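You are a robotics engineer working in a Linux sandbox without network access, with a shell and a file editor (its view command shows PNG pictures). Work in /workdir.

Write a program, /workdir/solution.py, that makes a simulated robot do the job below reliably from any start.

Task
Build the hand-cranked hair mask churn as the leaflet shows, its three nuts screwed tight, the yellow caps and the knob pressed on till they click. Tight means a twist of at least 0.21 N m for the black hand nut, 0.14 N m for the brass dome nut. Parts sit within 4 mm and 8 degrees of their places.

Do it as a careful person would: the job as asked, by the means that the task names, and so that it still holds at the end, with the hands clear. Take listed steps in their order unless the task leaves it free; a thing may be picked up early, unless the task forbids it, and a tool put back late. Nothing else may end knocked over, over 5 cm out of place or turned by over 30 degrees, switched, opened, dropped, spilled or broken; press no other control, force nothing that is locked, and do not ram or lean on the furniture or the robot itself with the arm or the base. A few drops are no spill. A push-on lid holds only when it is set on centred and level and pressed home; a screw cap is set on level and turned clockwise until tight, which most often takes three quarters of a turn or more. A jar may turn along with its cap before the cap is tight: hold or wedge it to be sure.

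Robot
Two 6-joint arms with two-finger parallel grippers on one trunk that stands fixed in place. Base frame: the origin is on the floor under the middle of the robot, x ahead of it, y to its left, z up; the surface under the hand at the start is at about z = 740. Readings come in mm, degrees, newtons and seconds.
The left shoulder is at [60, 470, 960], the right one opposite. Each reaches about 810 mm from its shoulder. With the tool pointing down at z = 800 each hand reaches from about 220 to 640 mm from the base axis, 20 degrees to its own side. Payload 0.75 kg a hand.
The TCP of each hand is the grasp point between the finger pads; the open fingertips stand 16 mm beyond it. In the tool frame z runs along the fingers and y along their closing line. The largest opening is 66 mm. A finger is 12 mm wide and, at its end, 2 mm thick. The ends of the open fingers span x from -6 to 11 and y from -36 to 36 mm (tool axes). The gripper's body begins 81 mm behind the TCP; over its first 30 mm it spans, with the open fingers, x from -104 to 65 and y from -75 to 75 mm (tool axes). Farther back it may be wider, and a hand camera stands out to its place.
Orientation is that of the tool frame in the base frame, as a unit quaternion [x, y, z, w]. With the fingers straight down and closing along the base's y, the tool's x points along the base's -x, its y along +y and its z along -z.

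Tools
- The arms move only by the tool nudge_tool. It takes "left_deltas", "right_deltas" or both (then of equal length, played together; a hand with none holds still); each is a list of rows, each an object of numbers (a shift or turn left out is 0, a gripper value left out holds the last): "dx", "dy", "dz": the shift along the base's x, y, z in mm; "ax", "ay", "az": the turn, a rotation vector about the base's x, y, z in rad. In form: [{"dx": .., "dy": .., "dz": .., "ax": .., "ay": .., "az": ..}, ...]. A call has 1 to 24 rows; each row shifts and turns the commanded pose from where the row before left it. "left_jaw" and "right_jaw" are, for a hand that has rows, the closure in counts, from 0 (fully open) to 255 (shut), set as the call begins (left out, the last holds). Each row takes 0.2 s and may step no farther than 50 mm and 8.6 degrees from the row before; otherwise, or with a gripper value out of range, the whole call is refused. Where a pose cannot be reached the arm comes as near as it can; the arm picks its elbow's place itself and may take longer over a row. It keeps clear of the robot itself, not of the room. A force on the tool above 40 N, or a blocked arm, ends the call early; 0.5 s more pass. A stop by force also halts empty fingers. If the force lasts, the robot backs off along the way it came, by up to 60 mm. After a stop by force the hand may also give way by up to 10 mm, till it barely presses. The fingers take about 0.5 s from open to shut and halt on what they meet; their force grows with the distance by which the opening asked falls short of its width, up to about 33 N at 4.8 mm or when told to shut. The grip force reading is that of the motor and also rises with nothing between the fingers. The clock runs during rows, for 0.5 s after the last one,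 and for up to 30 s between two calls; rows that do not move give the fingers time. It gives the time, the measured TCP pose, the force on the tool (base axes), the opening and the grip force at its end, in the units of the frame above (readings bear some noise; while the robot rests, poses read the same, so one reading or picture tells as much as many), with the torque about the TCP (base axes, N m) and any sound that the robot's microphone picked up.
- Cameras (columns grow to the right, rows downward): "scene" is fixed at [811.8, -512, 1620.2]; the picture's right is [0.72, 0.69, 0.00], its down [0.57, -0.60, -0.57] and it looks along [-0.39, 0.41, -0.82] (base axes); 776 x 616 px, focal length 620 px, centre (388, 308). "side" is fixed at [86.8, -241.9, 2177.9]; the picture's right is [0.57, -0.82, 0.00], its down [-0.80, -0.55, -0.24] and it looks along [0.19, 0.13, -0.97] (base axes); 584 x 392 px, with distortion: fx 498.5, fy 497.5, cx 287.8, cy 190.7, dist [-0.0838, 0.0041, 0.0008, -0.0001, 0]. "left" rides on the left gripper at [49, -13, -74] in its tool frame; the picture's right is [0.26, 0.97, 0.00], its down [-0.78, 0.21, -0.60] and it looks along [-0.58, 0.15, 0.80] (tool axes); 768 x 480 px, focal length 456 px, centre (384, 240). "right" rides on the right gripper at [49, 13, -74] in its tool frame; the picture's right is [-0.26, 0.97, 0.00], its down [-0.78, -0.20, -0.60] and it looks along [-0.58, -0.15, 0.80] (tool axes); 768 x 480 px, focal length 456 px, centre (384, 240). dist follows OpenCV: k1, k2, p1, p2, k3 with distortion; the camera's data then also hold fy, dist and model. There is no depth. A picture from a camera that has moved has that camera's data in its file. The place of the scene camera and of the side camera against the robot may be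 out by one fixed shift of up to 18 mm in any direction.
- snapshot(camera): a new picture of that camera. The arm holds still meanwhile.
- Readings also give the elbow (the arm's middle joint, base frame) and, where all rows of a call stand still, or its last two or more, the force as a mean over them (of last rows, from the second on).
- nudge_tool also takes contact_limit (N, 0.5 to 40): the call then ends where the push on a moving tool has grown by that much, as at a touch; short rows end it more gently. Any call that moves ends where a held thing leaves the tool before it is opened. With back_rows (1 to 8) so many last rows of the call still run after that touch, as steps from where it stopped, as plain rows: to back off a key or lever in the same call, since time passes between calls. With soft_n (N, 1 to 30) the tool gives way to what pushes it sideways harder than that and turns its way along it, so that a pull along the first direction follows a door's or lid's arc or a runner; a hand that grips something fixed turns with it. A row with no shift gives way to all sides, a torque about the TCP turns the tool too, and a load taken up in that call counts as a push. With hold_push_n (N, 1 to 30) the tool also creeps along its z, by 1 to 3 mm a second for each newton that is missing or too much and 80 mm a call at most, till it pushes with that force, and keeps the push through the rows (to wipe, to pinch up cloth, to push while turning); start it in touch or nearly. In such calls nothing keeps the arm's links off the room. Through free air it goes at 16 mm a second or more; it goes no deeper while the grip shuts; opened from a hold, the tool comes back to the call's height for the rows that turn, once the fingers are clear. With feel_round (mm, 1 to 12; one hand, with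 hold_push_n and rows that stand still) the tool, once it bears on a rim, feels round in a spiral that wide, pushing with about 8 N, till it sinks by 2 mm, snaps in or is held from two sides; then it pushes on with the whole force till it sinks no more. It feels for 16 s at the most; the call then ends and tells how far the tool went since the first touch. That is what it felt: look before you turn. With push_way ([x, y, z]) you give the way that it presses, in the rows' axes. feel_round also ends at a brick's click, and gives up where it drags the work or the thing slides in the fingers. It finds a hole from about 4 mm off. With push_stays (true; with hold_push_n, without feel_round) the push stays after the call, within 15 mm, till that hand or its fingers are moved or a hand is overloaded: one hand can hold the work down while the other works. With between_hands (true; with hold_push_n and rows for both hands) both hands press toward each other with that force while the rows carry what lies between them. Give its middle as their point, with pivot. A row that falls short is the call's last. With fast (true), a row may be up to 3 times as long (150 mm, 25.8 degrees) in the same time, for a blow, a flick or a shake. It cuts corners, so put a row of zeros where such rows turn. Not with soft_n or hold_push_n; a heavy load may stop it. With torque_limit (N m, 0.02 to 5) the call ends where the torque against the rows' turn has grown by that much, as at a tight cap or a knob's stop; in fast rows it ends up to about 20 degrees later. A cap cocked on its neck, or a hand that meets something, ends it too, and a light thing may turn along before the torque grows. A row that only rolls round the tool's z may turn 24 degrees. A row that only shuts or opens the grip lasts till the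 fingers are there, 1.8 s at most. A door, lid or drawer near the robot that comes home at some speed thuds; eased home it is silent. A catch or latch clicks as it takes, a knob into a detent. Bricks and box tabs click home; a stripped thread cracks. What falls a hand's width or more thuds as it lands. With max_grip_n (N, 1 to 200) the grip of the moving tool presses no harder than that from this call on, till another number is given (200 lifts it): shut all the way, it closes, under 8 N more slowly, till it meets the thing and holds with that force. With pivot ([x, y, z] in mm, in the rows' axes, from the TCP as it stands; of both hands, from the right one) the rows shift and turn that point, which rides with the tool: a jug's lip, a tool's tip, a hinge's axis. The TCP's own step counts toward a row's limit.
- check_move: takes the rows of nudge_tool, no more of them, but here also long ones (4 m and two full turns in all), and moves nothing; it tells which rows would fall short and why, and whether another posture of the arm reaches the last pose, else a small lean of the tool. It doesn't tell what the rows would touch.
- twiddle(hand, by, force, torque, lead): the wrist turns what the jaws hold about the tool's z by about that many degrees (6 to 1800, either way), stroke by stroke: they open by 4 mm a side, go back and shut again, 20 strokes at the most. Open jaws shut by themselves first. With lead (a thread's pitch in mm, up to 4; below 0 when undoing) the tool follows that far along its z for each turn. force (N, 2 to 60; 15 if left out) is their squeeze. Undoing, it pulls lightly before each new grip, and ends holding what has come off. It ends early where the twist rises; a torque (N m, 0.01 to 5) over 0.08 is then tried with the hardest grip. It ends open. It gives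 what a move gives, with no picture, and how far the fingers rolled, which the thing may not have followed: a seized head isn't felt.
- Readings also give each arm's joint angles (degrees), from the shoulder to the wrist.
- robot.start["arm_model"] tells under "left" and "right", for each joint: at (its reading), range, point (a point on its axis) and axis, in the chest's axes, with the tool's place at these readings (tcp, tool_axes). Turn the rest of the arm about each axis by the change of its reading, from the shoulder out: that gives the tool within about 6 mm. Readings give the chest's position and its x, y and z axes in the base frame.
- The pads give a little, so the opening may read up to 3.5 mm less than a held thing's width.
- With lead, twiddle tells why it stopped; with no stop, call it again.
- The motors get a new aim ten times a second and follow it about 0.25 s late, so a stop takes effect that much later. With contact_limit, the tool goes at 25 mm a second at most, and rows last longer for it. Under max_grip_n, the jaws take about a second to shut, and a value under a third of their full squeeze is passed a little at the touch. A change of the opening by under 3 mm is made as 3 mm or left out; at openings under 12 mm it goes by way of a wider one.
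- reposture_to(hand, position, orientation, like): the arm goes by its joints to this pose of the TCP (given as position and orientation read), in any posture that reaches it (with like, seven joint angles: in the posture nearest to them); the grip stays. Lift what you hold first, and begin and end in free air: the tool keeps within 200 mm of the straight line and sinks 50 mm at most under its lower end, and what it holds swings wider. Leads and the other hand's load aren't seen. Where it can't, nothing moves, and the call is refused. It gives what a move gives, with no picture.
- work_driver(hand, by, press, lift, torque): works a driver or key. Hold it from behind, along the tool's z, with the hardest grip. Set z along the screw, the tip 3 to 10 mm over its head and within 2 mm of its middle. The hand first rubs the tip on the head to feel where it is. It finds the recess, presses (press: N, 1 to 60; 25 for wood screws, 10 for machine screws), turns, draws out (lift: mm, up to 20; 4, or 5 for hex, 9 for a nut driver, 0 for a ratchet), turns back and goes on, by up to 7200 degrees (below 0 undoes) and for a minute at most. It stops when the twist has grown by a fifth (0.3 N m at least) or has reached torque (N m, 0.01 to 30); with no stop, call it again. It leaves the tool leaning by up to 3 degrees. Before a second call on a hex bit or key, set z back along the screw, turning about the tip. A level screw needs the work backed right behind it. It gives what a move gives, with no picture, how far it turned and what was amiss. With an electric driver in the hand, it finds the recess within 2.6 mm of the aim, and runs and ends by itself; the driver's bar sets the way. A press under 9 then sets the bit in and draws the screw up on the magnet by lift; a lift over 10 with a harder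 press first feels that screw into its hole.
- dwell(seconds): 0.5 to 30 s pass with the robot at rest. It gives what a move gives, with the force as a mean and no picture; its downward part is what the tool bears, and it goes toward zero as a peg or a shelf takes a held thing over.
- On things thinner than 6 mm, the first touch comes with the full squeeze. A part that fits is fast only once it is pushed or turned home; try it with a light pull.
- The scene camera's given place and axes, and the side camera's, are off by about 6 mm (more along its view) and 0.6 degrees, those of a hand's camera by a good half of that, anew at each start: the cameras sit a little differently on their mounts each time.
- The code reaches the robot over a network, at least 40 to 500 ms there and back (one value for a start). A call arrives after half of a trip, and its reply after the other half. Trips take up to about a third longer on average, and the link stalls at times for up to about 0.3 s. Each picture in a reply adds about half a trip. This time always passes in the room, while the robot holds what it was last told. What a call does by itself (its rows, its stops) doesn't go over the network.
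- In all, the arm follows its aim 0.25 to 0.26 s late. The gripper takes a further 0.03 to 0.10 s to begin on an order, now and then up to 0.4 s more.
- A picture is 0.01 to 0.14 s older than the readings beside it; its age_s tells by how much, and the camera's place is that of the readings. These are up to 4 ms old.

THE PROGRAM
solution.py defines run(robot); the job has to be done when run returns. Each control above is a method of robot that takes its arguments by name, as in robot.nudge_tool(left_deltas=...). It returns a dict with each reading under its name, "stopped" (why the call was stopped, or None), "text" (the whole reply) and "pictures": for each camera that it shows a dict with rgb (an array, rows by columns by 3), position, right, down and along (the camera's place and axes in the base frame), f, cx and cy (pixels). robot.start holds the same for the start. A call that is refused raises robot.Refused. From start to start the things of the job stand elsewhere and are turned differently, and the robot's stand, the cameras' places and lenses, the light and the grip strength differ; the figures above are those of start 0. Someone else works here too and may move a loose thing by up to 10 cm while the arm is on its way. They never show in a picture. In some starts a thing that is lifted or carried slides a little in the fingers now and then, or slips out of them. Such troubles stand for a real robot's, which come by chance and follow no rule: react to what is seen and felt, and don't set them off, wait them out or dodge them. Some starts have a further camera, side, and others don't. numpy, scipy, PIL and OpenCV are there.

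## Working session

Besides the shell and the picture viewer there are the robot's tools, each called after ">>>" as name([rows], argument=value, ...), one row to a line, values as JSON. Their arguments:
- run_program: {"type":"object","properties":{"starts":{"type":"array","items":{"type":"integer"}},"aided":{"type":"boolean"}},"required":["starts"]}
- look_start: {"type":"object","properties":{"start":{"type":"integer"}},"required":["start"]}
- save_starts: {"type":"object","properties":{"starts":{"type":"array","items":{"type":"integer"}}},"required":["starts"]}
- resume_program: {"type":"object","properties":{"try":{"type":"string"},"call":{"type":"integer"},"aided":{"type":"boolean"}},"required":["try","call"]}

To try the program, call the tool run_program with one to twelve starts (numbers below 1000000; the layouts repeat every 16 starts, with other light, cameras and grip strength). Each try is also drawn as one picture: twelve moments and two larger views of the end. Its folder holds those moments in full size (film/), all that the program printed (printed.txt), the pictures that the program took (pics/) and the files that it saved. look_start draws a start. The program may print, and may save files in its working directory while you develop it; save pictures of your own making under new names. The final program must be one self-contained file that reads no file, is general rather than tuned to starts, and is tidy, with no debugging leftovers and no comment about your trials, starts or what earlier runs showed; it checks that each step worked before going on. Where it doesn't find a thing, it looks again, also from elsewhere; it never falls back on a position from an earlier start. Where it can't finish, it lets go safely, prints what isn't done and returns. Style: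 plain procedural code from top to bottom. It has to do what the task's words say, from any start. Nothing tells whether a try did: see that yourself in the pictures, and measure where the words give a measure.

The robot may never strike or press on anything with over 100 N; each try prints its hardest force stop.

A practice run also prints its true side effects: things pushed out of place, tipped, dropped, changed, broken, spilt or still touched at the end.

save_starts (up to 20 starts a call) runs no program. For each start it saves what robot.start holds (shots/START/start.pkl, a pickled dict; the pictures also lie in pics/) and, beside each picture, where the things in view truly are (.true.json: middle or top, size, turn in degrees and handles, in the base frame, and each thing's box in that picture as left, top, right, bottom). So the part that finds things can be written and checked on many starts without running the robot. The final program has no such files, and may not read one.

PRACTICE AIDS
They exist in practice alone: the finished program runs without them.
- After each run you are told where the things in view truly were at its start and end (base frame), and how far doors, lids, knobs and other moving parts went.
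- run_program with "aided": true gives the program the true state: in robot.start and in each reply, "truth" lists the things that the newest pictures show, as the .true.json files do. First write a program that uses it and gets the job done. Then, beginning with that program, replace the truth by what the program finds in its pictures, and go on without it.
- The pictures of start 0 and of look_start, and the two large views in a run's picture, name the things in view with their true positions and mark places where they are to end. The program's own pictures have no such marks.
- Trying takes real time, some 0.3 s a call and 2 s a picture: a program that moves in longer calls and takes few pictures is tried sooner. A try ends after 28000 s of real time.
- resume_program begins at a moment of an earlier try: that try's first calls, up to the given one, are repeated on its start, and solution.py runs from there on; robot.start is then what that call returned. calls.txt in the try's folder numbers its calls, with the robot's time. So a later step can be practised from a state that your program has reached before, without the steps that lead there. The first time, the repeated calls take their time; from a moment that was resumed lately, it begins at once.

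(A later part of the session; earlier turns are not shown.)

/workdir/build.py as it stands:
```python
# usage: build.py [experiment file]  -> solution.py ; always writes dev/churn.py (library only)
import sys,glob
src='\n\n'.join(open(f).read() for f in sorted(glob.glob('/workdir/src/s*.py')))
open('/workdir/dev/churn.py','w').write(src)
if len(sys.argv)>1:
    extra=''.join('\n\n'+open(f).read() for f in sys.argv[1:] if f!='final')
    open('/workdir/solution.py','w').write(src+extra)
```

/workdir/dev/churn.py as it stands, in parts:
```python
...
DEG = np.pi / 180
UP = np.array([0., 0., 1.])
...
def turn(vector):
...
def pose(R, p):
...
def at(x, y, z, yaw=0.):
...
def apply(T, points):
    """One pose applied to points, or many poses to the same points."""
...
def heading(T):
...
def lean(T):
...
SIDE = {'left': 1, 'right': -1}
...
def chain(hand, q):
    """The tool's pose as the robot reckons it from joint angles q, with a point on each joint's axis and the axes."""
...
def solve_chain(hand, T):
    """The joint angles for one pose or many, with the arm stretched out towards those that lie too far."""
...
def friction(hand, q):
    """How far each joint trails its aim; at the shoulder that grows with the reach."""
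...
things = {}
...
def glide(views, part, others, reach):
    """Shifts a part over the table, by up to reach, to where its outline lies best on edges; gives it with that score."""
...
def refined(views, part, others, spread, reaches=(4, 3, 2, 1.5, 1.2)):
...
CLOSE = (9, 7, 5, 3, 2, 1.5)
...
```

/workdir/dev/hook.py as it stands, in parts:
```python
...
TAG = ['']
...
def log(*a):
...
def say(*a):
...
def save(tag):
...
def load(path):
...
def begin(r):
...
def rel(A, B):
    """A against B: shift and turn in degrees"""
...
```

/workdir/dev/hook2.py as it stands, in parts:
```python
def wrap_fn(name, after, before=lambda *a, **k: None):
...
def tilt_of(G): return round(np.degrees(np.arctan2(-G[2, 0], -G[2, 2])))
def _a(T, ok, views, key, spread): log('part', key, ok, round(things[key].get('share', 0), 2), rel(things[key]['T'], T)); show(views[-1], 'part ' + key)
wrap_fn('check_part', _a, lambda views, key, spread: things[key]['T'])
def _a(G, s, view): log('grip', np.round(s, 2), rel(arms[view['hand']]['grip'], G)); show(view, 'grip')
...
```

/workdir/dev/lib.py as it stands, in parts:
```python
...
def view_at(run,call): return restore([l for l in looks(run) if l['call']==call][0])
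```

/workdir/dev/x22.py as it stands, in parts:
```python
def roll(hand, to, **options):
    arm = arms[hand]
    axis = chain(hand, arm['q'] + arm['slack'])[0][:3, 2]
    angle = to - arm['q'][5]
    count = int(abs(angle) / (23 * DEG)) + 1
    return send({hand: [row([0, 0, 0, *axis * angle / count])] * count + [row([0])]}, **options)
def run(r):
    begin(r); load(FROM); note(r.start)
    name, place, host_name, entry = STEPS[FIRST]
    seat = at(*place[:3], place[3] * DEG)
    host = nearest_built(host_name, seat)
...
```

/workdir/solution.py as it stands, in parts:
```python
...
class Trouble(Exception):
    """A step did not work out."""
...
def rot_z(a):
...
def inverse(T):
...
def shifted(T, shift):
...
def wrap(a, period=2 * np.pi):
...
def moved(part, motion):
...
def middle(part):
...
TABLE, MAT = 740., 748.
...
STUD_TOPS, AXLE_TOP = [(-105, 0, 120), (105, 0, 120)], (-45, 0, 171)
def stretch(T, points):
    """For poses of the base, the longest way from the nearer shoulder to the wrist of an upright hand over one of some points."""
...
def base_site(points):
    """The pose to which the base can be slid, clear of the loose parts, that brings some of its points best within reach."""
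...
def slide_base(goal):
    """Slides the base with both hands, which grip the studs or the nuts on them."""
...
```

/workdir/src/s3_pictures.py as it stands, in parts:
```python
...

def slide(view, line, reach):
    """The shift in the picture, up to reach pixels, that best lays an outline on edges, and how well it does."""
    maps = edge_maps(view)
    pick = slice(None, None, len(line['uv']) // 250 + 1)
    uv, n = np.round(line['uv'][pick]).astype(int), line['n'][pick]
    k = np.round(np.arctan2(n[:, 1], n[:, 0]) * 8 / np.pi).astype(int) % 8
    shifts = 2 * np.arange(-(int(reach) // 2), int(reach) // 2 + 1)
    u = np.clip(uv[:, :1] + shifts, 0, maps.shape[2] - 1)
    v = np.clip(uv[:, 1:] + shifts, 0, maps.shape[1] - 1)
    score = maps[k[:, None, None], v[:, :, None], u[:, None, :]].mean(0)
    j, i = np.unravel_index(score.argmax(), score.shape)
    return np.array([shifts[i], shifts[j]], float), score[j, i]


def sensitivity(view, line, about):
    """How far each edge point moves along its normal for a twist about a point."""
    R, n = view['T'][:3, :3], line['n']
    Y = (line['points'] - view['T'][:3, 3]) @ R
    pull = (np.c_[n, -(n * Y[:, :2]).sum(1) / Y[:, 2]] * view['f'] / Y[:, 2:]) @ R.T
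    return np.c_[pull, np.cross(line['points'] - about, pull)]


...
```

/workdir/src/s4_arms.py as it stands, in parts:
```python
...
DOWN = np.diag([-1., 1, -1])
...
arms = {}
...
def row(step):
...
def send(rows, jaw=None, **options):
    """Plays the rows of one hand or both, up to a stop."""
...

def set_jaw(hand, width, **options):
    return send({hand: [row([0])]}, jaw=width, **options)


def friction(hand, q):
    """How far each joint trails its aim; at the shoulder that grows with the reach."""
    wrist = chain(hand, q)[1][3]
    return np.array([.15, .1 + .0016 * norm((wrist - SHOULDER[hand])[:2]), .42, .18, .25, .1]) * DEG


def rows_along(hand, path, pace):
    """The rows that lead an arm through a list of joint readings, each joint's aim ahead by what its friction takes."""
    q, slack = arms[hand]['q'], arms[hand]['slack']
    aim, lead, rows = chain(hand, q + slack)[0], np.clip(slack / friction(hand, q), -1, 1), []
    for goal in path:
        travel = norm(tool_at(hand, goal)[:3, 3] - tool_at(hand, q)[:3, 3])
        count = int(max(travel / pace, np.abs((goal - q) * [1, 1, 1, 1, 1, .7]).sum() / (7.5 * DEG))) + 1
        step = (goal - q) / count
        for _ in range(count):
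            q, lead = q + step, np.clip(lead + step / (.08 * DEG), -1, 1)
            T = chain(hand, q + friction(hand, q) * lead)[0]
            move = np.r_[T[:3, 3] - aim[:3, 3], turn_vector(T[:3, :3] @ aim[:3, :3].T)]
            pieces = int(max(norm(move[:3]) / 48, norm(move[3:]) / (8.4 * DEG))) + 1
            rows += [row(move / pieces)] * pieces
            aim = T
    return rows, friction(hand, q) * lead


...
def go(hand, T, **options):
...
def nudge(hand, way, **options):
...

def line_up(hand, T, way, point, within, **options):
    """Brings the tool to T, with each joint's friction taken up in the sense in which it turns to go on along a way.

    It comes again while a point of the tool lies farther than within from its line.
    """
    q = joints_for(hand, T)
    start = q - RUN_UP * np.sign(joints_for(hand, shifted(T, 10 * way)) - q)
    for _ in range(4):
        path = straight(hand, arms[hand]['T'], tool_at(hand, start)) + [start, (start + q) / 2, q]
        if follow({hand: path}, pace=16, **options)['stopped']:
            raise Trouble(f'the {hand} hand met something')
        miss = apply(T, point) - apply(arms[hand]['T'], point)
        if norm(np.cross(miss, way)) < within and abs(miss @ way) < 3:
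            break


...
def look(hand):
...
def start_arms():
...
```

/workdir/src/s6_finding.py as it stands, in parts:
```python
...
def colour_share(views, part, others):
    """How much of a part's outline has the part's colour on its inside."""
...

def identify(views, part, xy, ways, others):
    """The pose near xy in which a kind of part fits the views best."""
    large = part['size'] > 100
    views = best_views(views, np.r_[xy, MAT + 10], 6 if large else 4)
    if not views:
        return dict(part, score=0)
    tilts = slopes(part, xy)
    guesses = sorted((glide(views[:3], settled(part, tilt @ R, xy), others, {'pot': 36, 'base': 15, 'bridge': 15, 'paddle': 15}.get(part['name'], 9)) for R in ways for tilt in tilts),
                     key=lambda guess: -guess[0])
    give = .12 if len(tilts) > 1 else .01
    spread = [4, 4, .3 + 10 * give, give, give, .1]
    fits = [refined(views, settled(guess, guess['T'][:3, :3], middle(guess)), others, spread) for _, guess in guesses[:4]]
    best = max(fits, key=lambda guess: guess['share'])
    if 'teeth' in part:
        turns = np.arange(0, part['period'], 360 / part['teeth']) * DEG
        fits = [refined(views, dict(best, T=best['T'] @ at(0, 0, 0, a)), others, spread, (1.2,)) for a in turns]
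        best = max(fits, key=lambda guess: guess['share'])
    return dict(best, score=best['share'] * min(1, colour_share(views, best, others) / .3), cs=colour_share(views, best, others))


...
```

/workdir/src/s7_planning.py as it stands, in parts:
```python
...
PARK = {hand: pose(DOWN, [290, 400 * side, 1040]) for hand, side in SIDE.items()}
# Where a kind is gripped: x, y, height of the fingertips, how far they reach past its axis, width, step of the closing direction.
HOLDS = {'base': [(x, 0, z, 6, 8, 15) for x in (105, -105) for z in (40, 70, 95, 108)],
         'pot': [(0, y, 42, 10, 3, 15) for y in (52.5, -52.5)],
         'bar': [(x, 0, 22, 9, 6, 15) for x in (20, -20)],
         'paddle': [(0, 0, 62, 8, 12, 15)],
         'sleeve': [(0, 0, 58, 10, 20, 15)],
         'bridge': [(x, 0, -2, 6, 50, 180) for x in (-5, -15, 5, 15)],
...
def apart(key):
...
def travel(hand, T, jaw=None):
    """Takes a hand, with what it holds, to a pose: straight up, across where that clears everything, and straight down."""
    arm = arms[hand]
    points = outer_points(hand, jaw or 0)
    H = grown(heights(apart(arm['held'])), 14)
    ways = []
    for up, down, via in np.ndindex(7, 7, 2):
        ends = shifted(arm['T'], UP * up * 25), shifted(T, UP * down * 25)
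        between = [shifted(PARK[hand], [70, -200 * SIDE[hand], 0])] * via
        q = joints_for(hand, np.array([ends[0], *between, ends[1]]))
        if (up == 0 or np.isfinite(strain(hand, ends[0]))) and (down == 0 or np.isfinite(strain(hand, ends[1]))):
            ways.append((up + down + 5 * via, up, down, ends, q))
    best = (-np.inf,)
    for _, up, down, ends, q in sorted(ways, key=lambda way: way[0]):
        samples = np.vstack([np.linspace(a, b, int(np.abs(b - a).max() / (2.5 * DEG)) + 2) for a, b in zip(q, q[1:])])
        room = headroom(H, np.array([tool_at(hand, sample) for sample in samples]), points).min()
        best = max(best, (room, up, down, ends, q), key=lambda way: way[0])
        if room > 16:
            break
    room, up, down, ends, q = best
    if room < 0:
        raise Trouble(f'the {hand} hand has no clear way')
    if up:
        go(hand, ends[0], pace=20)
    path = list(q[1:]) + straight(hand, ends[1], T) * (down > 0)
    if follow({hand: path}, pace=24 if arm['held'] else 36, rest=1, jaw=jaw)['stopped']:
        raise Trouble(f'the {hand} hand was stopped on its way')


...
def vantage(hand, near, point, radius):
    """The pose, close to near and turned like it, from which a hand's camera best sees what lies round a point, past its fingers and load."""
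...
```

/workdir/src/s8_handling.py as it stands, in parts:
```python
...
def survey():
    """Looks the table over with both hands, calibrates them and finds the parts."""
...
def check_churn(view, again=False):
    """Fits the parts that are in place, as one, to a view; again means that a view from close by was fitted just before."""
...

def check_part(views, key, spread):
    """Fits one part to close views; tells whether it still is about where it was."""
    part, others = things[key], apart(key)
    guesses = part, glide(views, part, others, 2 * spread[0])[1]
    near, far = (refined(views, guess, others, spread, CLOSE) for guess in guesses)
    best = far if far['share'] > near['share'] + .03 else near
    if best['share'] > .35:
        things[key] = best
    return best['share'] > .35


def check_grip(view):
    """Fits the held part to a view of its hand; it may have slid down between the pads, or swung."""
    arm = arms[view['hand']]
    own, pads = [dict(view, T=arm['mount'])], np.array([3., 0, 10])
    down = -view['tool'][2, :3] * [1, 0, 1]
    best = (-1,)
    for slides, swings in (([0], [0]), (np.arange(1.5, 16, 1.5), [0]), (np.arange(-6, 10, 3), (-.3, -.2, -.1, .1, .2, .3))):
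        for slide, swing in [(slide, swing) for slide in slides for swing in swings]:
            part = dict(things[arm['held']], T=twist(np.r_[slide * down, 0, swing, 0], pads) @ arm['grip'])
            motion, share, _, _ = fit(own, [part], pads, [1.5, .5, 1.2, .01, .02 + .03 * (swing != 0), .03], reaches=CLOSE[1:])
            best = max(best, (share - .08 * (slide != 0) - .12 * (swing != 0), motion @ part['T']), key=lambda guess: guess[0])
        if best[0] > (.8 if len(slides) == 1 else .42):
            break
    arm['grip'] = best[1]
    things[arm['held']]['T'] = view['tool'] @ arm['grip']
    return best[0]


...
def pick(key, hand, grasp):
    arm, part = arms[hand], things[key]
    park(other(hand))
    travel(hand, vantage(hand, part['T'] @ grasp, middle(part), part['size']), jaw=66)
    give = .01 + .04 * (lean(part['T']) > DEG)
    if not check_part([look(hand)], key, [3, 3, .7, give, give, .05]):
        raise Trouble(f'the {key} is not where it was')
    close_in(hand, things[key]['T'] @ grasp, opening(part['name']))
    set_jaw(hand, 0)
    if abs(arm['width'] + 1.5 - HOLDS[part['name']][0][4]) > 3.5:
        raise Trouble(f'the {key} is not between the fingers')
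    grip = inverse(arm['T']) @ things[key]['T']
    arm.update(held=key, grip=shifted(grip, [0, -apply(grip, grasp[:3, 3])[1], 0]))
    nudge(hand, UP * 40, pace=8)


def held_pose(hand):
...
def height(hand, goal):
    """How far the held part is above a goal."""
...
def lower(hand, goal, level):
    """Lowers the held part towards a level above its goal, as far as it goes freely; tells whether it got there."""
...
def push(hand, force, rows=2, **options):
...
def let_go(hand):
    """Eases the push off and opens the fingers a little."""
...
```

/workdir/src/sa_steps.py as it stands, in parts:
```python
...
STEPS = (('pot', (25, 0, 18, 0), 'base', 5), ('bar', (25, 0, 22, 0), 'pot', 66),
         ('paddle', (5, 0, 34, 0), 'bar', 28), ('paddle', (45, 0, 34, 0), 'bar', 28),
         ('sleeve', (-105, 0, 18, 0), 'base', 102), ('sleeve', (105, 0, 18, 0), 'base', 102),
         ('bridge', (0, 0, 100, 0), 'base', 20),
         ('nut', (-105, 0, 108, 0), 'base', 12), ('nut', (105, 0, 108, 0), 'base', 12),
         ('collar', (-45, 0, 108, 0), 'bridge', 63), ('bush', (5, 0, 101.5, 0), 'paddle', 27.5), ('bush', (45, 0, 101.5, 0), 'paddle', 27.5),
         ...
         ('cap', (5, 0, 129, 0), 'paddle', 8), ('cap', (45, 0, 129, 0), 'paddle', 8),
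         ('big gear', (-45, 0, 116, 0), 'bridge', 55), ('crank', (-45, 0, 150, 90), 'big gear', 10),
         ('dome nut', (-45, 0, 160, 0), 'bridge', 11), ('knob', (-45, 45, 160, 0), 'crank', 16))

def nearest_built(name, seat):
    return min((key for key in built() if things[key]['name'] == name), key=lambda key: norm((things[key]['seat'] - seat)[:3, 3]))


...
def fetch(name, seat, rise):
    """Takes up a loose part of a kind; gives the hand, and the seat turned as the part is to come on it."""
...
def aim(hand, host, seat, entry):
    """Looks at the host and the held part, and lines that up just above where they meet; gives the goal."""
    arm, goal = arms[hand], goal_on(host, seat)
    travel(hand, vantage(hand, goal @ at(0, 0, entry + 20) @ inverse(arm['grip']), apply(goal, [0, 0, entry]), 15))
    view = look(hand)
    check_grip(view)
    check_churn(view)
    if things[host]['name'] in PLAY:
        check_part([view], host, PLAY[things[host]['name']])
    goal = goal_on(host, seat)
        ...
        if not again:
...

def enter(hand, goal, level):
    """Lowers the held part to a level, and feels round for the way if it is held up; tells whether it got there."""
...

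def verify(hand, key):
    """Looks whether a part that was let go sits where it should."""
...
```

```bash
cd /workdir; cat > dev/t_sag.py <<'EOF'
from lib import *
from scipy.optimize import least_squares
for run in ('025_start1','025_start2'):
    D=pickle.load(open(f'/workdir/runs/{run}/sag.pkl','rb'))
    for h in SIDE:
        d=[x[h] for x in D]; bad=[i for i,x in enumerate(d) if x['bad']]; d=d[:bad[0]] if bad else d
        Q=np.array([x['q'] for x in d]); Cm=np.array([x['cmd'] for x in d]); dq=np.diff(Q,axis=0,prepend=Q[:1]); use=(np.abs(dq)<3*DEG).all(1)&(np.abs(dq)>.4*DEG).all(1)
        def feats(q):
            T,P,A=chain(h,q); tq=lambda p,j:np.cross(p-P[j],-UP)@A[j]/300
            e,w,t=P[2],P[3],apply(T,[0,0,-100])
            return [tq(e,1),tq(w,1),tq(t,1),tq(w,2),tq(t,2),tq(t,3),tq(t,4)]
        F=np.array([feats(q) for q in Q]); S=np.sign(dq); FR=np.array([friction(h,q) for q in Q])
        def model(x):
            sag=np.zeros_like(Q); sag[:,1]=x[6]*(F[:,0]*.5+F[:,1]*.5+F[:,2]); sag[:,2]=x[7]*(F[:,3]*.5+F[:,4]); sag[:,3]=x[8]*F[:,5]; sag[:,4]=x[9]*F[:,6]
            return sag*DEG
        def res(x):
            C=pose(Cm[:,:3,:3]@turn(x[3:6]*DEG),Cm[:,:3,3]+x[:3]); return ((Q-solve_chain(h,C)-model(x)+S*FR*x[10:16])/DEG)[use].ravel()
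        r=least_squares(res,np.r_[np.zeros(10),np.ones(6)]); x=r.x
        print(run,h,len(d),use.sum(),'C0',x[:6],'sag',x[6:10],'fric',x[10:],'rms',r.fun.reshape(-1,6).std(0), 'cmd0 z',(Cm[0,:3,:3]@turn(x[3:6]*DEG))[:,2]/DEG)
        print('    mean sag',model(x).mean(0)/DEG,'mean res',r.fun.reshape(-1,6).mean(0))
EOF
python3 dev/t_sag.py
```

```text
025_start1 left 51 16 C0 [ 0.87 -0.96  7.09  0.71 -0.74  0.06] sag [0.38 0.37 1.85 1.5 ] fric [1.28 0.97 0.74 0.95 0.67 0.11] rms [0.12 0.13 0.14 0.14 0.16 0.18] cmd0 z [  0.24  -0.09 -57.3 ]
    mean sag [ 0.    0.7   0.5   0.06 -0.02  0.  ] mean res [-0.02  0.01  0.    0.04 -0.    0.  ]
025_start1 right 51 13 C0 [ 1.11  1.28  7.95 -0.83 -0.78 -0.07] sag [0.39 0.33 2.24 1.15] fric [0.75 0.91 0.97 1.24 1.26 0.89] rms [0.12 0.13 0.19 0.11 0.15 0.11] cmd0 z [  0.22   0.13 -57.3 ]
    mean sag [ 0.    0.77  0.45  0.03 -0.02  0.  ] mean res [-0.05 -0.    0.    0.04  0.01 -0.  ]
025_start2 left 51 5 C0 [-0.95  0.19  8.07  0.82 -0.88 -0.06] sag [  0.52   0.08 -49.87   3.42] fric [ 0.39  1.19  0.84  3.21  1.05 -0.04] rms [0.13 0.09 0.08 0.1  0.04 0.16] cmd0 z [  0.27  -0.15 -57.29]
    mean sag [ 0.    0.91  0.11 -0.33 -0.01  0.  ] mean res [ 0.02 -0.   -0.    0.05  0.    0.  ]
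025_start2 right 51 9 C0 [-0.27 -0.24  9.16 -0.96 -0.63 -0.21] sag [0.44 0.2  0.54 3.08] fric [ 1.73  0.99  0.59  1.25  1.31 -0.14] rms [0.09 0.18 0.23 0.15 0.25 0.16] cmd0 z [  0.15   0.32 -57.29]
    mean sag [ 0.    0.78  0.27  0.   -0.02  0.  ] mean res [ 0.03  0.01 -0.01  0.    0.01 -0.  ]
```

```bash
cd /workdir; export OMP_NUM_THREADS=1; python3 - <<'EOF'
import re
p='/workdir/src/s4_arms.py'; s=open(p).read()
s=s.replace('''def rows_along(hand, path, pace):''','''def aim_for(hand, q):
    """The pose that has to be commanded for the joints to sag to the readings q."""
    T, points, axes = chain(hand, q)
    levers = (np.cross(UP, apply(T, [0, 0, -100]) - points) * axes).sum(1)
    return chain(hand, q - levers * np.array([0, .65, .52, 2, 1.3, 0]) * DEG / 300)[0]


def rows_along(hand, path, pace):''')
s=s.replace("aim, lead, rows = chain(hand, q + slack)[0],","aim, lead, rows = aim_for(hand, q + slack),")
s=s.replace("T = chain(hand, q + friction(hand, q) * lead)[0]","T = aim_for(hand, q + friction(hand, q) * lead)")
s=s.replace('''def line_up(hand''','''def roll(hand, to, **options):
    """Turns the last joint alone, to a reading."""
    arm = arms[hand]
    angle = to - arm['q'][5]
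    count = int(abs(angle) / (23 * DEG)) + 1
    step = aim_for(hand, arm['q'] + arm['slack'])[:3, 2] * angle / count
    return send({hand: [row([0, 0, 0, *step])] * count}, **options)


def line_up(hand''')
open(p,'w').write(s)
EOF
python3 build.py; cat > /tmp/t.py <<'EOF'
import sys; sys.path.insert(0,'/workdir/dev')
from lib import *
q=np.array([40,38,66,0,75,11])*DEG; print((solve_chain('right',aim_for('right',q))-q)/DEG)
ims=[]
for c in (283,289,295,301,307,313):
    v=view_at('024',c); p=things['nut 2']
    best=(-1,)
    for z in np.arange(856,874,2.):
      for yaw in (0,15,30):
        q=dict(p,T=at(453,-131,z,yaw*DEG)); s,q=glide([v],q,[],9)
        q=refined([v],q,[],[2,2,2,.03,.03,.2],CLOSE[2:]); best=max(best,(q['share'],q),key=lambda a:a[0])
    q=best[1]; print(c,round(best[0],2),q['T'][:3,3],heading(q['T'])/DEG,lean(q['T'])/DEG, v['tool'][:3,3])
EOF
python3 /tmp/t.py
```

```text
[ 0.   -1.14 -0.51 -0.   -0.01  0.  ]
283 0.77 [ 455.41 -129.32  866.18] -6.623540827963011 0.15393256335862662 [ 455.44 -130.19  880.03]
289 0.8 [ 455.46 -130.25  864.5 ] 20.994942441790297 0.19939065866844166 [ 453.62 -131.27  870.18]
295 0.81 [ 461.05 -130.99  863.65] 2.526472449034268 0.37448815923255735 [ 454.71 -132.69  871.88]
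301 0.75 [ 447.02 -133.74  864.41] 18.54440728643048 0.6386864341962514 [ 450.21 -130.94  874.47]
307 0.73 [ 445.3  -133.76  865.04] 23.07453857064272 0.4711475573490003 [ 448.66 -132.36  885.08]
313 0.76 [ 444.7  -134.54  863.19] 31.988319013965786 0.2836072198051177 [ 446.06 -137.45  875.56]
```

```bash
cd /workdir; python3 - <<'EOF'
p='/workdir/src/s4_arms.py'; s=open(p).read()
a=s.index("def set_jaw("); b=s.index("def friction(")
s=s[:a]+'''def in_place(hand, rows, **options):
    """Plays rows that leave the aims of all joints but the last as they are."""
    arm = arms[hand]
    aim = arm['q'] + arm['slack']
    reply = send({hand: rows}, **options)
    if not reply['stopped']:
        arm['slack'] = np.r_[(aim - arm['q'])[:5], 0]
    return reply


def set_jaw(hand, width, **options):
    return in_place(hand, [row([0])], jaw=width, **options)


'''+s[b:]
a=s.index("def roll("); b=s.index("def line_up(")
s=s[:a]+'''def roll(hand, to, pace=23, **options):
    """Turns the last joint alone to a reading, by pace degrees a row."""
    arm = arms[hand]
    angle = to - arm['q'][5]
    count = int(abs(angle) / (pace * DEG)) + 1
    step = aim_for(hand, arm['q'] + arm['slack'])[:3, 2] * angle / count
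    return in_place(hand, [row([0, 0, 0, *step])] * count, **options)


'''+s[b:]
open(p,'w').write(s)

p='/workdir/src/s6_finding.py'; s=open(p).read()
s=s.replace('''def identify(views''','''def best_tooth(views, part, others):
    """A gear turned by whole teeth so that its square fits the views best."""
    turns = np.arange(0, part['period'], 360 / part['teeth']) * DEG
    fits = [refined(views, dict(part, T=part['T'] @ at(0, 0, 0, a)), others, [1, 1, .3, .01, .01, .03], (1.2,)) for a in turns]
    return max(fits, key=lambda guess: guess['share'])


def identify(views''')
a=s.index("        turns = np.arange(0, part['period'], 360 / part['teeth']) * DEG\n        fits = [refined(views, dict(best"); b=s.index("    return dict(best, score=")
s=s[:a]+"        best = best_tooth(views, best, others)\n"+s[b:]
s=s.replace(", cs=colour_share(views, best, others))",")")
open(p,'w').write(s)

p='/workdir/src/s3_pictures.py'; s=open(p).read()
a=s.index("def slide("); b=s.index("def sensitivity(")
s=s[:a]+s[b:]
open(p,'w').write(s)

p='/workdir/src/s7_planning.py'; s=open(p).read()
s=s.replace("for z in (40, 70, 95, 108)]","for z in (40, 70, 95, 110.5)]")
s=s.replace("between = [shifted(PARK","detour = [shifted(PARK").replace("*between, ends","*detour, ends")
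open(p,'w').write(s)

p='/workdir/src/s8_handling.py'; s=open(p).read()
a=s.index("def check_part("); b=s.index("def check_grip(")
s=s[:a]+'''def check_part(views, key, spread, lifts=(0,)):
    """Fits one part to close views, also trying it higher up by lifts; tells whether it still is about where it was."""
    part, others = things[key], apart(key)
    guesses = [part] + [glide(views, moved(part, at(0, 0, lift)), others, 2 * spread[0])[1] for lift in lifts]
    fits = [refined(views, guess, others, spread, CLOSE) for guess in guesses]
    best = max(fits, key=lambda guess: guess['share'] + .03 * (guess is fits[0]))
    if best['share'] > .35:
        things[key] = best
    return best['share'] > .35


'''+s[b:]
s=s.replace("np.arange(1.5, 16, 1.5), [0])","np.arange(1.5, min(25, things[arm['held']]['height']), 1.5), [0])")
s=s.replace('''    if not check_part([look(hand)], key, [3, 3, .7, give, give, .05]):
        raise Trouble(f'the {key} is not where it was')
''','''    view = look(hand)
    if not check_part([view], key, [3, 3, .7, give, give, .05]):
        raise Trouble(f'the {key} is not where it was')
''')
open(p,'w').write(s)

p='/workdir/src/sa_steps.py'; s=open(p).read()
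s=s.replace("('crank', (-45, 0, 150, 90), 'big gear', 10)","('crank', (-45, 0, 150, 90), 'big gear', 21)")
a=s.index("def verify(")
s=s[:a]+'''def settle(hand, goal, seat, entry):
    """Lowers the held part into its seat; tells whether it got there."""
    arm = arms[hand]
    name, place = things[arm['held']]['name'], things['base']['T'] @ seat
    if entry > 12 and not enter(hand, goal, entry - 7):
        return False
    if name == 'bush':
        lower(hand, goal, 12)
        goal = place
        go(hand, goal @ at(0, 0, 9) @ inverse(arm['grip']), touching=True)
    if name not in TURNS:
        return enter(hand, goal, -4)
    for count in (1, -1, 2, -2, 3, 0):
        if lower(hand, goal, -4):
            break
        nudge(hand, UP * 5)
        go(hand, goal @ at(0, 0, height(hand, goal), count * TURNS[name] * DEG) @ inverse(arm['grip']), touching=True)
    else:
        if not enter(hand, goal, -4):
            return False
    T = held_pose(hand)
    askew = wrap(heading(place) - heading(T))
    if abs(askew) > 3 * DEG:
        go(hand, T @ at(0, 0, 0, askew) @ inverse(arm['grip']), touching=True)
    return True


def press(hand, goal, entry):
    """Presses the held part on its pin; tells whether it clicked."""
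    nudge(hand, UP * (entry - 5 - height(hand, goal)), pace=4, touching=True)
    for force in (10, 18, 25, 30):
        reply = push(hand, force, rows=8)
        if 'click' in reply['text']:
            return True
    return False


def screw(hand, key, goal, entry):
    """Starts the held nut on its thread and turns it, stroke by stroke, till it is tight; tells whether it got there."""
    arm, name = arms[hand], things[key]['name']
    nudge(hand, UP * (entry - 4.5 - height(hand, goal)), pace=4, touching=True)
    roll(hand, -SWING)
    level, seat = entry, inverse(things['base']['T']) @ goal
    for _ in range(18):
        start = arm['q'][5]
        stopped = roll(hand, SWING, pace=23 if level > 2.5 else 8, torque_limit=TIGHT[name])['stopped']
        if arm['held']:
            things[key]['T'], arm['held'] = held_pose(hand), None
        else:
            things[key]['T'] = things[key]['T'] @ at(0, 0, PITCH * (start - arm['q'][5]) / 2 / np.pi, start - arm['q'][5])
        set_jaw(hand, HOLDS[name][0][4] + 9)
        roll(hand, -SWING)
        view = look(hand)
        check_churn(view, again=True)
        if not check_part([view], key, [1.5, 1.5, 1.5, .01, .01, .1], (0, -2.5, 2.5, -5)):
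            return False
        level = (inverse(things['base']['T'] @ seat) @ things[key]['T'])[2, 3]
        if stopped and level < 2:
            return True
        go(hand, pose(rot_z(heading(arm['T'] @ pose(DOWN, np.zeros(3)))) @ DOWN, things[key]['T'][:3, 3] + 20.5 * UP), rest=1)
        set_jaw(hand, 0)
    return False


def verify(hand, key):
    """Looks whether a part that was let go sits where it should."""
    part = things[key]
    travel(hand, vantage(hand, arms[hand]['T'], middle(part), min(part['size'], 40)), jaw=66)
    view = look(hand)
    check_churn(view)
    return check_part([view], key, [2, 2, 1.5, .015, .015, .06], (0, 3, 6))


def install(name, place, host_name, entry):
    seat = at(*place[:3], place[3] * DEG)
    host = nearest_built(host_name, seat)
    hand, seat = fetch(name, seat, entry + 25)
    key = arms[hand]['held']
    for _ in range(3):
        goal = aim(hand, host, seat, entry)
        if name in TIGHT:
            if not screw(hand, key, goal, entry):
                raise Trouble(f'the {key} is not tight')
            break
        if press(hand, goal, entry) if name in ('cap', 'knob') else settle(hand, goal, seat, entry):
            let_go(hand)
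            break
        nudge(hand, UP * (entry + 15 - height(hand, goal)), pace=8)
    else:
        raise Trouble(f'the {key} does not go into its place')
    yaw = wrap(heading(things[key]['T']) - heading(things['base']['T'] @ seat))
    things[key].update(seat=seat, T=(things['base']['T'] @ seat if name == 'bush' else goal))
    things[key]['T'] = pose((things['base']['T'] @ seat @ at(0, 0, 0, yaw))[:3, :3], things[key]['T'][:3, 3])
    verify(hand, key)
    return key
'''
s=s.replace('''def nearest_built(''','''# The steps in degrees by which parts with squares or teeth are turned till they drop in.
TURNS = {'gear': 6, 'big gear': 4, 'crank': 4}
# The twist to which nuts are tightened, their thread's pitch, and how far the wrist swings to either side.
TIGHT, PITCH, SWING = {'nut': .3, 'dome nut': .22}, 1.5, 150 * DEG


def nearest_built(''',1)
open(p,'w').write(s)

p='/workdir/dev/hook2.py'; s=open(p).read()
s=s.replace("def _a(T, ok, views, key, spread):","def _a(T, ok, views, key, spread, *_):").replace("lambda views, key, spread: things","lambda views, key, spread, *_: things")
s=s.replace("rel(things[key]['T'], T)); show","rel(things[key]['T'], T), 'at', (inverse(things['base']['T']) @ things[key]['T'])[:3, 3], 'tool', (inverse(things[key]['T']) @ views[-1]['tool'])[:3, 3]); show")
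s+='''def _a(q, r, hand, to, **k): log('roll', round((arms[hand]['q'][5] - q[5]) / DEG), (arms[hand]['q'] - q)[:5] / DEG, 'M', r[hand + '_moment'], 'tilt', round(180 - lean(arms[hand]['T']) / DEG, 1))
wrap_fn('roll', _a, lambda hand, to, **k: arms[hand]['q'])
def _a(_, r, hand, force, **k): log('push', force, np.round(held_pose(hand)[2, 3] - MAT, 1) if arms[hand]['held'] else arms[hand]['T'][2, 3] - MAT)
wrap_fn('push', _a)
'''
open(p,'w').write(s)
EOF
cat > dev/x20.py <<'EOF'
def reach_for(points):
    site = base_site(points); now = stretch(things['base']['T'], points)
    say('site', site[:3, 3], round(now), round(stretch(site, points)))
    if now > 575 and stretch(site, points) < now - 4: slide_base(site); say('base', things['base']['T'][:3, 3], round(stretch(things['base']['T'], points)))
def run(r):
    begin(r); start_arms(); TAG[0]='survey'; survey(); TAG[0]=''
    say({k:round(p.get('score',0),2) for k,p in things.items()}); things['base']['seat']=np.eye(4); save('survey')
    try:
        for i,s in enumerate(STEPS):
            if i in (0, 7): reach_for(STUD_TOPS+[AXLE_TOP])
            if i == 18: reach_for([AXLE_TOP])
            install(*s); save(str(i))
    except Trouble as e: say('TROUBLE', e)
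EOF
python3 build.py dev/hook.py dev/hook2.py dev/x20.py; python3 -c "import ast;ast.parse(open('/workdir/solution.py').read())"
```

```text
(no output)
```

>>> run_program(starts=[1,2], aided=true)

```text
start 1: the program ran to its end; ended at 554 s after 285 calls; force stops 0; side effects: none; picture: runs/026_start1/film.png
truly, at the start (base frame, mm): churn base middle [493.0, 10.0, 808.0], turned -90.0 degrees; enamel pot middle [550.0, 232.0, 783.0], turned -90.0 degrees; pivot bar middle [435.0, 402.0, 768.0], turned -178.0 degrees; wire paddle middle [447.0, 187.0, 800.0], turned -49.0 degrees; black sleeve middle [408.0, 360.0, 789.0], turned -90.0 degrees; brass bush middle [369.0, 225.0, 755.0], turned 34.0 degrees; small gear middle [587.0, -359.0, 754.0], turned 159.0 degrees; wire paddle middle [615.0, 427.0, 792.0], turned -40.0 degrees; black sleeve middle [343.0, 360.0, 789.0], turned -90.0 degrees; brass bush middle [417.0, 298.0, 755.0], turned 119.0 degrees; small gear middle [457.0, -399.0, 752.0], turned -47.0 degrees; green bridge middle [353.0, 10.0, 791.0], turned -90.0 degrees; steel collar middle [484.0, -195.0, 752.0], turned 77.0 degrees; big gear middle [583.0, -204.0, 770.0], turned 151.0 degrees; crank arm middle [403.0, -195.0, 761.0], turned -90.0 degrees; yellow shaft cap middle [324.0, -403.0, 749.0], turned -4.0 degrees
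truly, at the end (base frame, mm): churn base middle [448.0, -40.0, 808.0], turned -99.0 degrees; enamel pot middle [453.0, -16.0, 801.0], turned -145.0 degrees; pivot bar middle [456.0, -17.0, 790.0], turned -99.0 degrees; wire paddle middle [458.0, 3.0, 834.0], turned -100.0 degrees; black sleeve middle [432.0, -144.0, 807.0], turned -174.0 degrees; brass bush middle [368.0, 224.0, 755.0], turned 34.0 degrees; small gear middle [586.0, -360.0, 754.0], turned 159.0 degrees; wire paddle middle [452.0, -37.0, 834.0], turned -99.0 degrees; black sleeve middle [464.0, 64.0, 807.0], turned -83.0 degrees; brass bush middle [416.0, 297.0, 755.0], turned 119.0 degrees; small gear middle [456.0, -400.0, 752.0], turned -46.0 degrees; green bridge middle [448.0, -40.0, 883.0], turned -99.0 degrees; steel collar middle [483.0, -196.0, 752.0], turned 77.0 degrees; big gear middle [582.0, -205.0, 770.0], turned 151.0 degrees; crank arm middle [402.0, -195.0, 761.0], turned -90.0 degrees; yellow shaft cap middle [324.0, -403.0, 749.0], turned -4.0 degrees
46 {'mat': 0, 'bridge': np.float64(0.75), 'base': np.float64(0.7), 'sleeve': np.float64(0.9), 'sleeve 2': np.float64(0.86), 'pot': np.float64(0.8), 'big gear': np.float64(0.8), 'bar': np.float64(0.77), 'knob': np.float64(0.85), 'gear': np.float64(0.83), 'cap': np.float64(0.81), 'gear 2': np.float64(0.8), 'bush': np.float64(0.75), 'dome nut': np.float64(0.72), 'bush 2': np.float64(0.7), 'cap 2': np.float64(0.66), 'nut': np.float64(0.64), 'nut 2': np.float64(0.61), 'collar': np.float64(0.85), 'paddle': np.float64(0.72), 'crank': np.float64(0.69), 'paddle 2': np.float64(0.65)}
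46 saved survey t=97
46 site [456.5 -25.6 747.8] 637 590
70 base [455.8 -26.7 747.5] 589
93 verify pot True 0.82 mine [25.1  0.  53. ] yaw -134.9 tilt 0.1 true [25. -1. 53.] yaw -47.0 tilt 0 z [18. 88.]
93 saved 0 t=205
118 verify bar True 0.81 mine [25.2 -1.1 43.2] yaw 0.2 tilt 0.4 true [24. -3. 42.] yaw 0.0 tilt 0 z [22. 62.]
118 saved 1 t=252
142 verify paddle True 0.6 mine [ 4.9 -1.4 86.5] yaw -91.0 tilt 0.3 true [ 4. -5. 86.] yaw -1.0 tilt 0 z [ 34. 137.]
142 saved 2 t=293
165 verify paddle 2 True 0.63 mine [45.8 -2.4 87.3] yaw -90.5 tilt 0.3 true [44. -5. 86.] yaw -1.0 tilt 0 z [ 34. 137.]
165 saved 3 t=329
203 verify sleeve 2 True 0.88 mine [-105.3    0.4   59.2] yaw -164.6 tilt 0.4 true [-105.    1.   59.] yaw -76.0 tilt 0 z [ 18. 100.]
203 saved 4 t=400
233 verify sleeve True 0.86 mine [105.3   0.7  59.4] yaw -74.6 tilt 0.2 true [105.   0.  59.] yaw 15.0 tilt 0 z [ 18. 100.]
233 saved 5 t=453
262 verify bridge True 0.86 mine [  0.7   0.7 135.7] yaw -0.3 tilt 0.3 true [  0.   0. 135.] yaw 0.0 tilt 0 z [100. 171.]
262 saved 6 t=509
262 site [453.8 -23.5 747.5] 589 590
285 TROUBLE the nut 2 is not tight

start 2: the program ran to its end; ended at 871 s after 417 calls; force stops 0; side effects: none; picture: runs/026_start2/film.png
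truly, at the start (base frame, mm): churn base middle [493.0, 10.0, 808.0], turned -90.0 degrees; enamel pot middle [564.0, 219.0, 783.0], turned -155.0 degrees; pivot bar middle [603.0, 408.0, 768.0], turned 16.0 degrees; wire paddle middle [341.0, 165.0, 800.0], turned -2.0 degrees; black sleeve middle [408.0, 360.0, 789.0], turned -90.0 degrees; brass bush middle [325.0, 224.0, 755.0], turned -72.0 degrees; small gear middle [483.0, -288.0, 754.0], turned -128.0 degrees; wire paddle middle [341.0, 441.0, 792.0], turned -174.0 degrees; black sleeve middle [343.0, 360.0, 789.0], turned -90.0 degrees; brass bush middle [551.0, 354.0, 755.0], turned 180.0 degrees; small gear middle [624.0, -389.0, 752.0], turned -6.0 degrees; green bridge middle [353.0, 10.0, 791.0], turned -90.0 degrees; steel collar middle [295.0, -35.0, 751.0], turned -144.0 degrees; big gear middle [522.0, -204.0, 770.0], turned -94.0 degrees; crank arm middle [403.0, -195.0, 761.0], turned -90.0 degrees; yellow shaft cap middle [534.0, -417.0, 747.0], turned -21.0 degrees
truly, at the end (base frame, mm): churn base middle [476.0, -20.0, 808.0], turned -81.0 degrees; enamel pot middle [473.0, 3.0, 801.0], turned 166.0 degrees; pivot bar middle [476.0, 3.0, 790.0], turned -82.0 degrees; wire paddle middle [479.0, -17.0, 834.0], turned -83.0 degrees; black sleeve middle [492.0, -125.0, 807.0], turned -158.0 degrees; brass bush middle [325.0, 233.0, 755.0], turned -72.0 degrees; small gear middle [485.0, -279.0, 754.0], turned -128.0 degrees; wire paddle middle [473.0, 23.0, 834.0], turned 98.0 degrees; black sleeve middle [460.0, 84.0, 807.0], turned -51.0 degrees; brass bush middle [551.0, 364.0, 755.0], turned 180.0 degrees; small gear middle [626.0, -382.0, 752.0], turned -13.0 degrees; green bridge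 middle [476.0, -20.0, 883.0], turned -81.0 degrees; steel collar middle [292.0, -30.0, 749.0], turned -141.0 degrees; big gear middle [524.0, -195.0, 770.0], turned -94.0 degrees; crank arm middle [405.0, -187.0, 761.0], turned -91.0 degrees; yellow shaft cap middle [534.0, -417.0, 747.0], turned -21.0 degrees
46 {'mat': 0, 'bridge': np.float64(0.76), 'base': np.float64(0.72), 'sleeve': np.float64(0.93), 'sleeve 2': np.float64(0.92), 'pot': np.float64(0.81), 'bar': np.float64(0.8), 'big gear': np.float64(0.78), 'cap': np.float64(0.87), 'knob': np.float64(0.87), 'gear': np.float64(0.86), 'gear 2': np.float64(0.82), 'cap 2': np.float64(0.8), 'bush': np.float64(0.76), 'nut': np.float64(0.75), 'dome nut': np.float64(0.72), 'bush 2': np.float64(0.68), 'nut 2': np.float64(0.6), 'collar': np.float64(0.79), 'paddle': np.float64(0.71), 'crank': np.float64(0.71), 'paddle 2': np.float64(0.68)}
46 saved survey t=109
46 site [458.1 -22.7 748. ] 639 594
73 base [459.6 -23.2 747.6] 595
94 verify pot True 0.77 mine [24.5 -0.5 52.8] yaw -134.9 tilt 0.3 true [25.  -1.4 53. ] yaw -114.0 tilt 0 z [18. 88.]
94 saved 0 t=226
126 verify bar True 0.76 mine [24.  -2.7 42. ] yaw -179.7 tilt 0.3 true [22.9 -3.4 42. ] yaw 0.0 tilt 0 z [22. 62.]
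126 saved 1 t=284
149 verify paddle 2 True 0.57 mine [ 5.7 -4.9 87. ] yaw -178.3 tilt 0.7 true [ 2.9 -6.1 86. ] yaw 0.0 tilt 1 z [ 34. 138.]
149 saved 2 t=326
174 verify paddle True 0.6 mine [44.5 -5.4 85.6] yaw -179.2 tilt 0.2 true [42.9 -5.7 86. ] yaw -180.0 tilt 0 z [ 34. 137.]
174 saved 3 t=377
215 verify sleeve True 0.88 mine [-105.2    0.2   58.9] yaw -164.9 tilt 0.4 true [-106.     0.9   59. ] yaw -76.0 tilt 0 z [ 18. 100.]
215 saved 4 t=461
238 verify sleeve 2 True 0.89 mine [105.1  -0.2  58.6] yaw -59.6 tilt 0.3 true [106.   -0.9  59. ] yaw 30.0 tilt 0 z [ 18. 100.]
238 saved 5 t=511
304 verify bridge True 0.85 mine [  2.2   1.  135.7] yaw -1.3 tilt 0.2 true [  0.   0. 135.] yaw 0.0 tilt 0 z [100. 171.]
304 saved 6 t=656
304 site [452.9 -22.2 747.2] 596 590
328 base [450.8 -22.9 748.1] 589
417 TROUBLE the nut 2 is not tight
```

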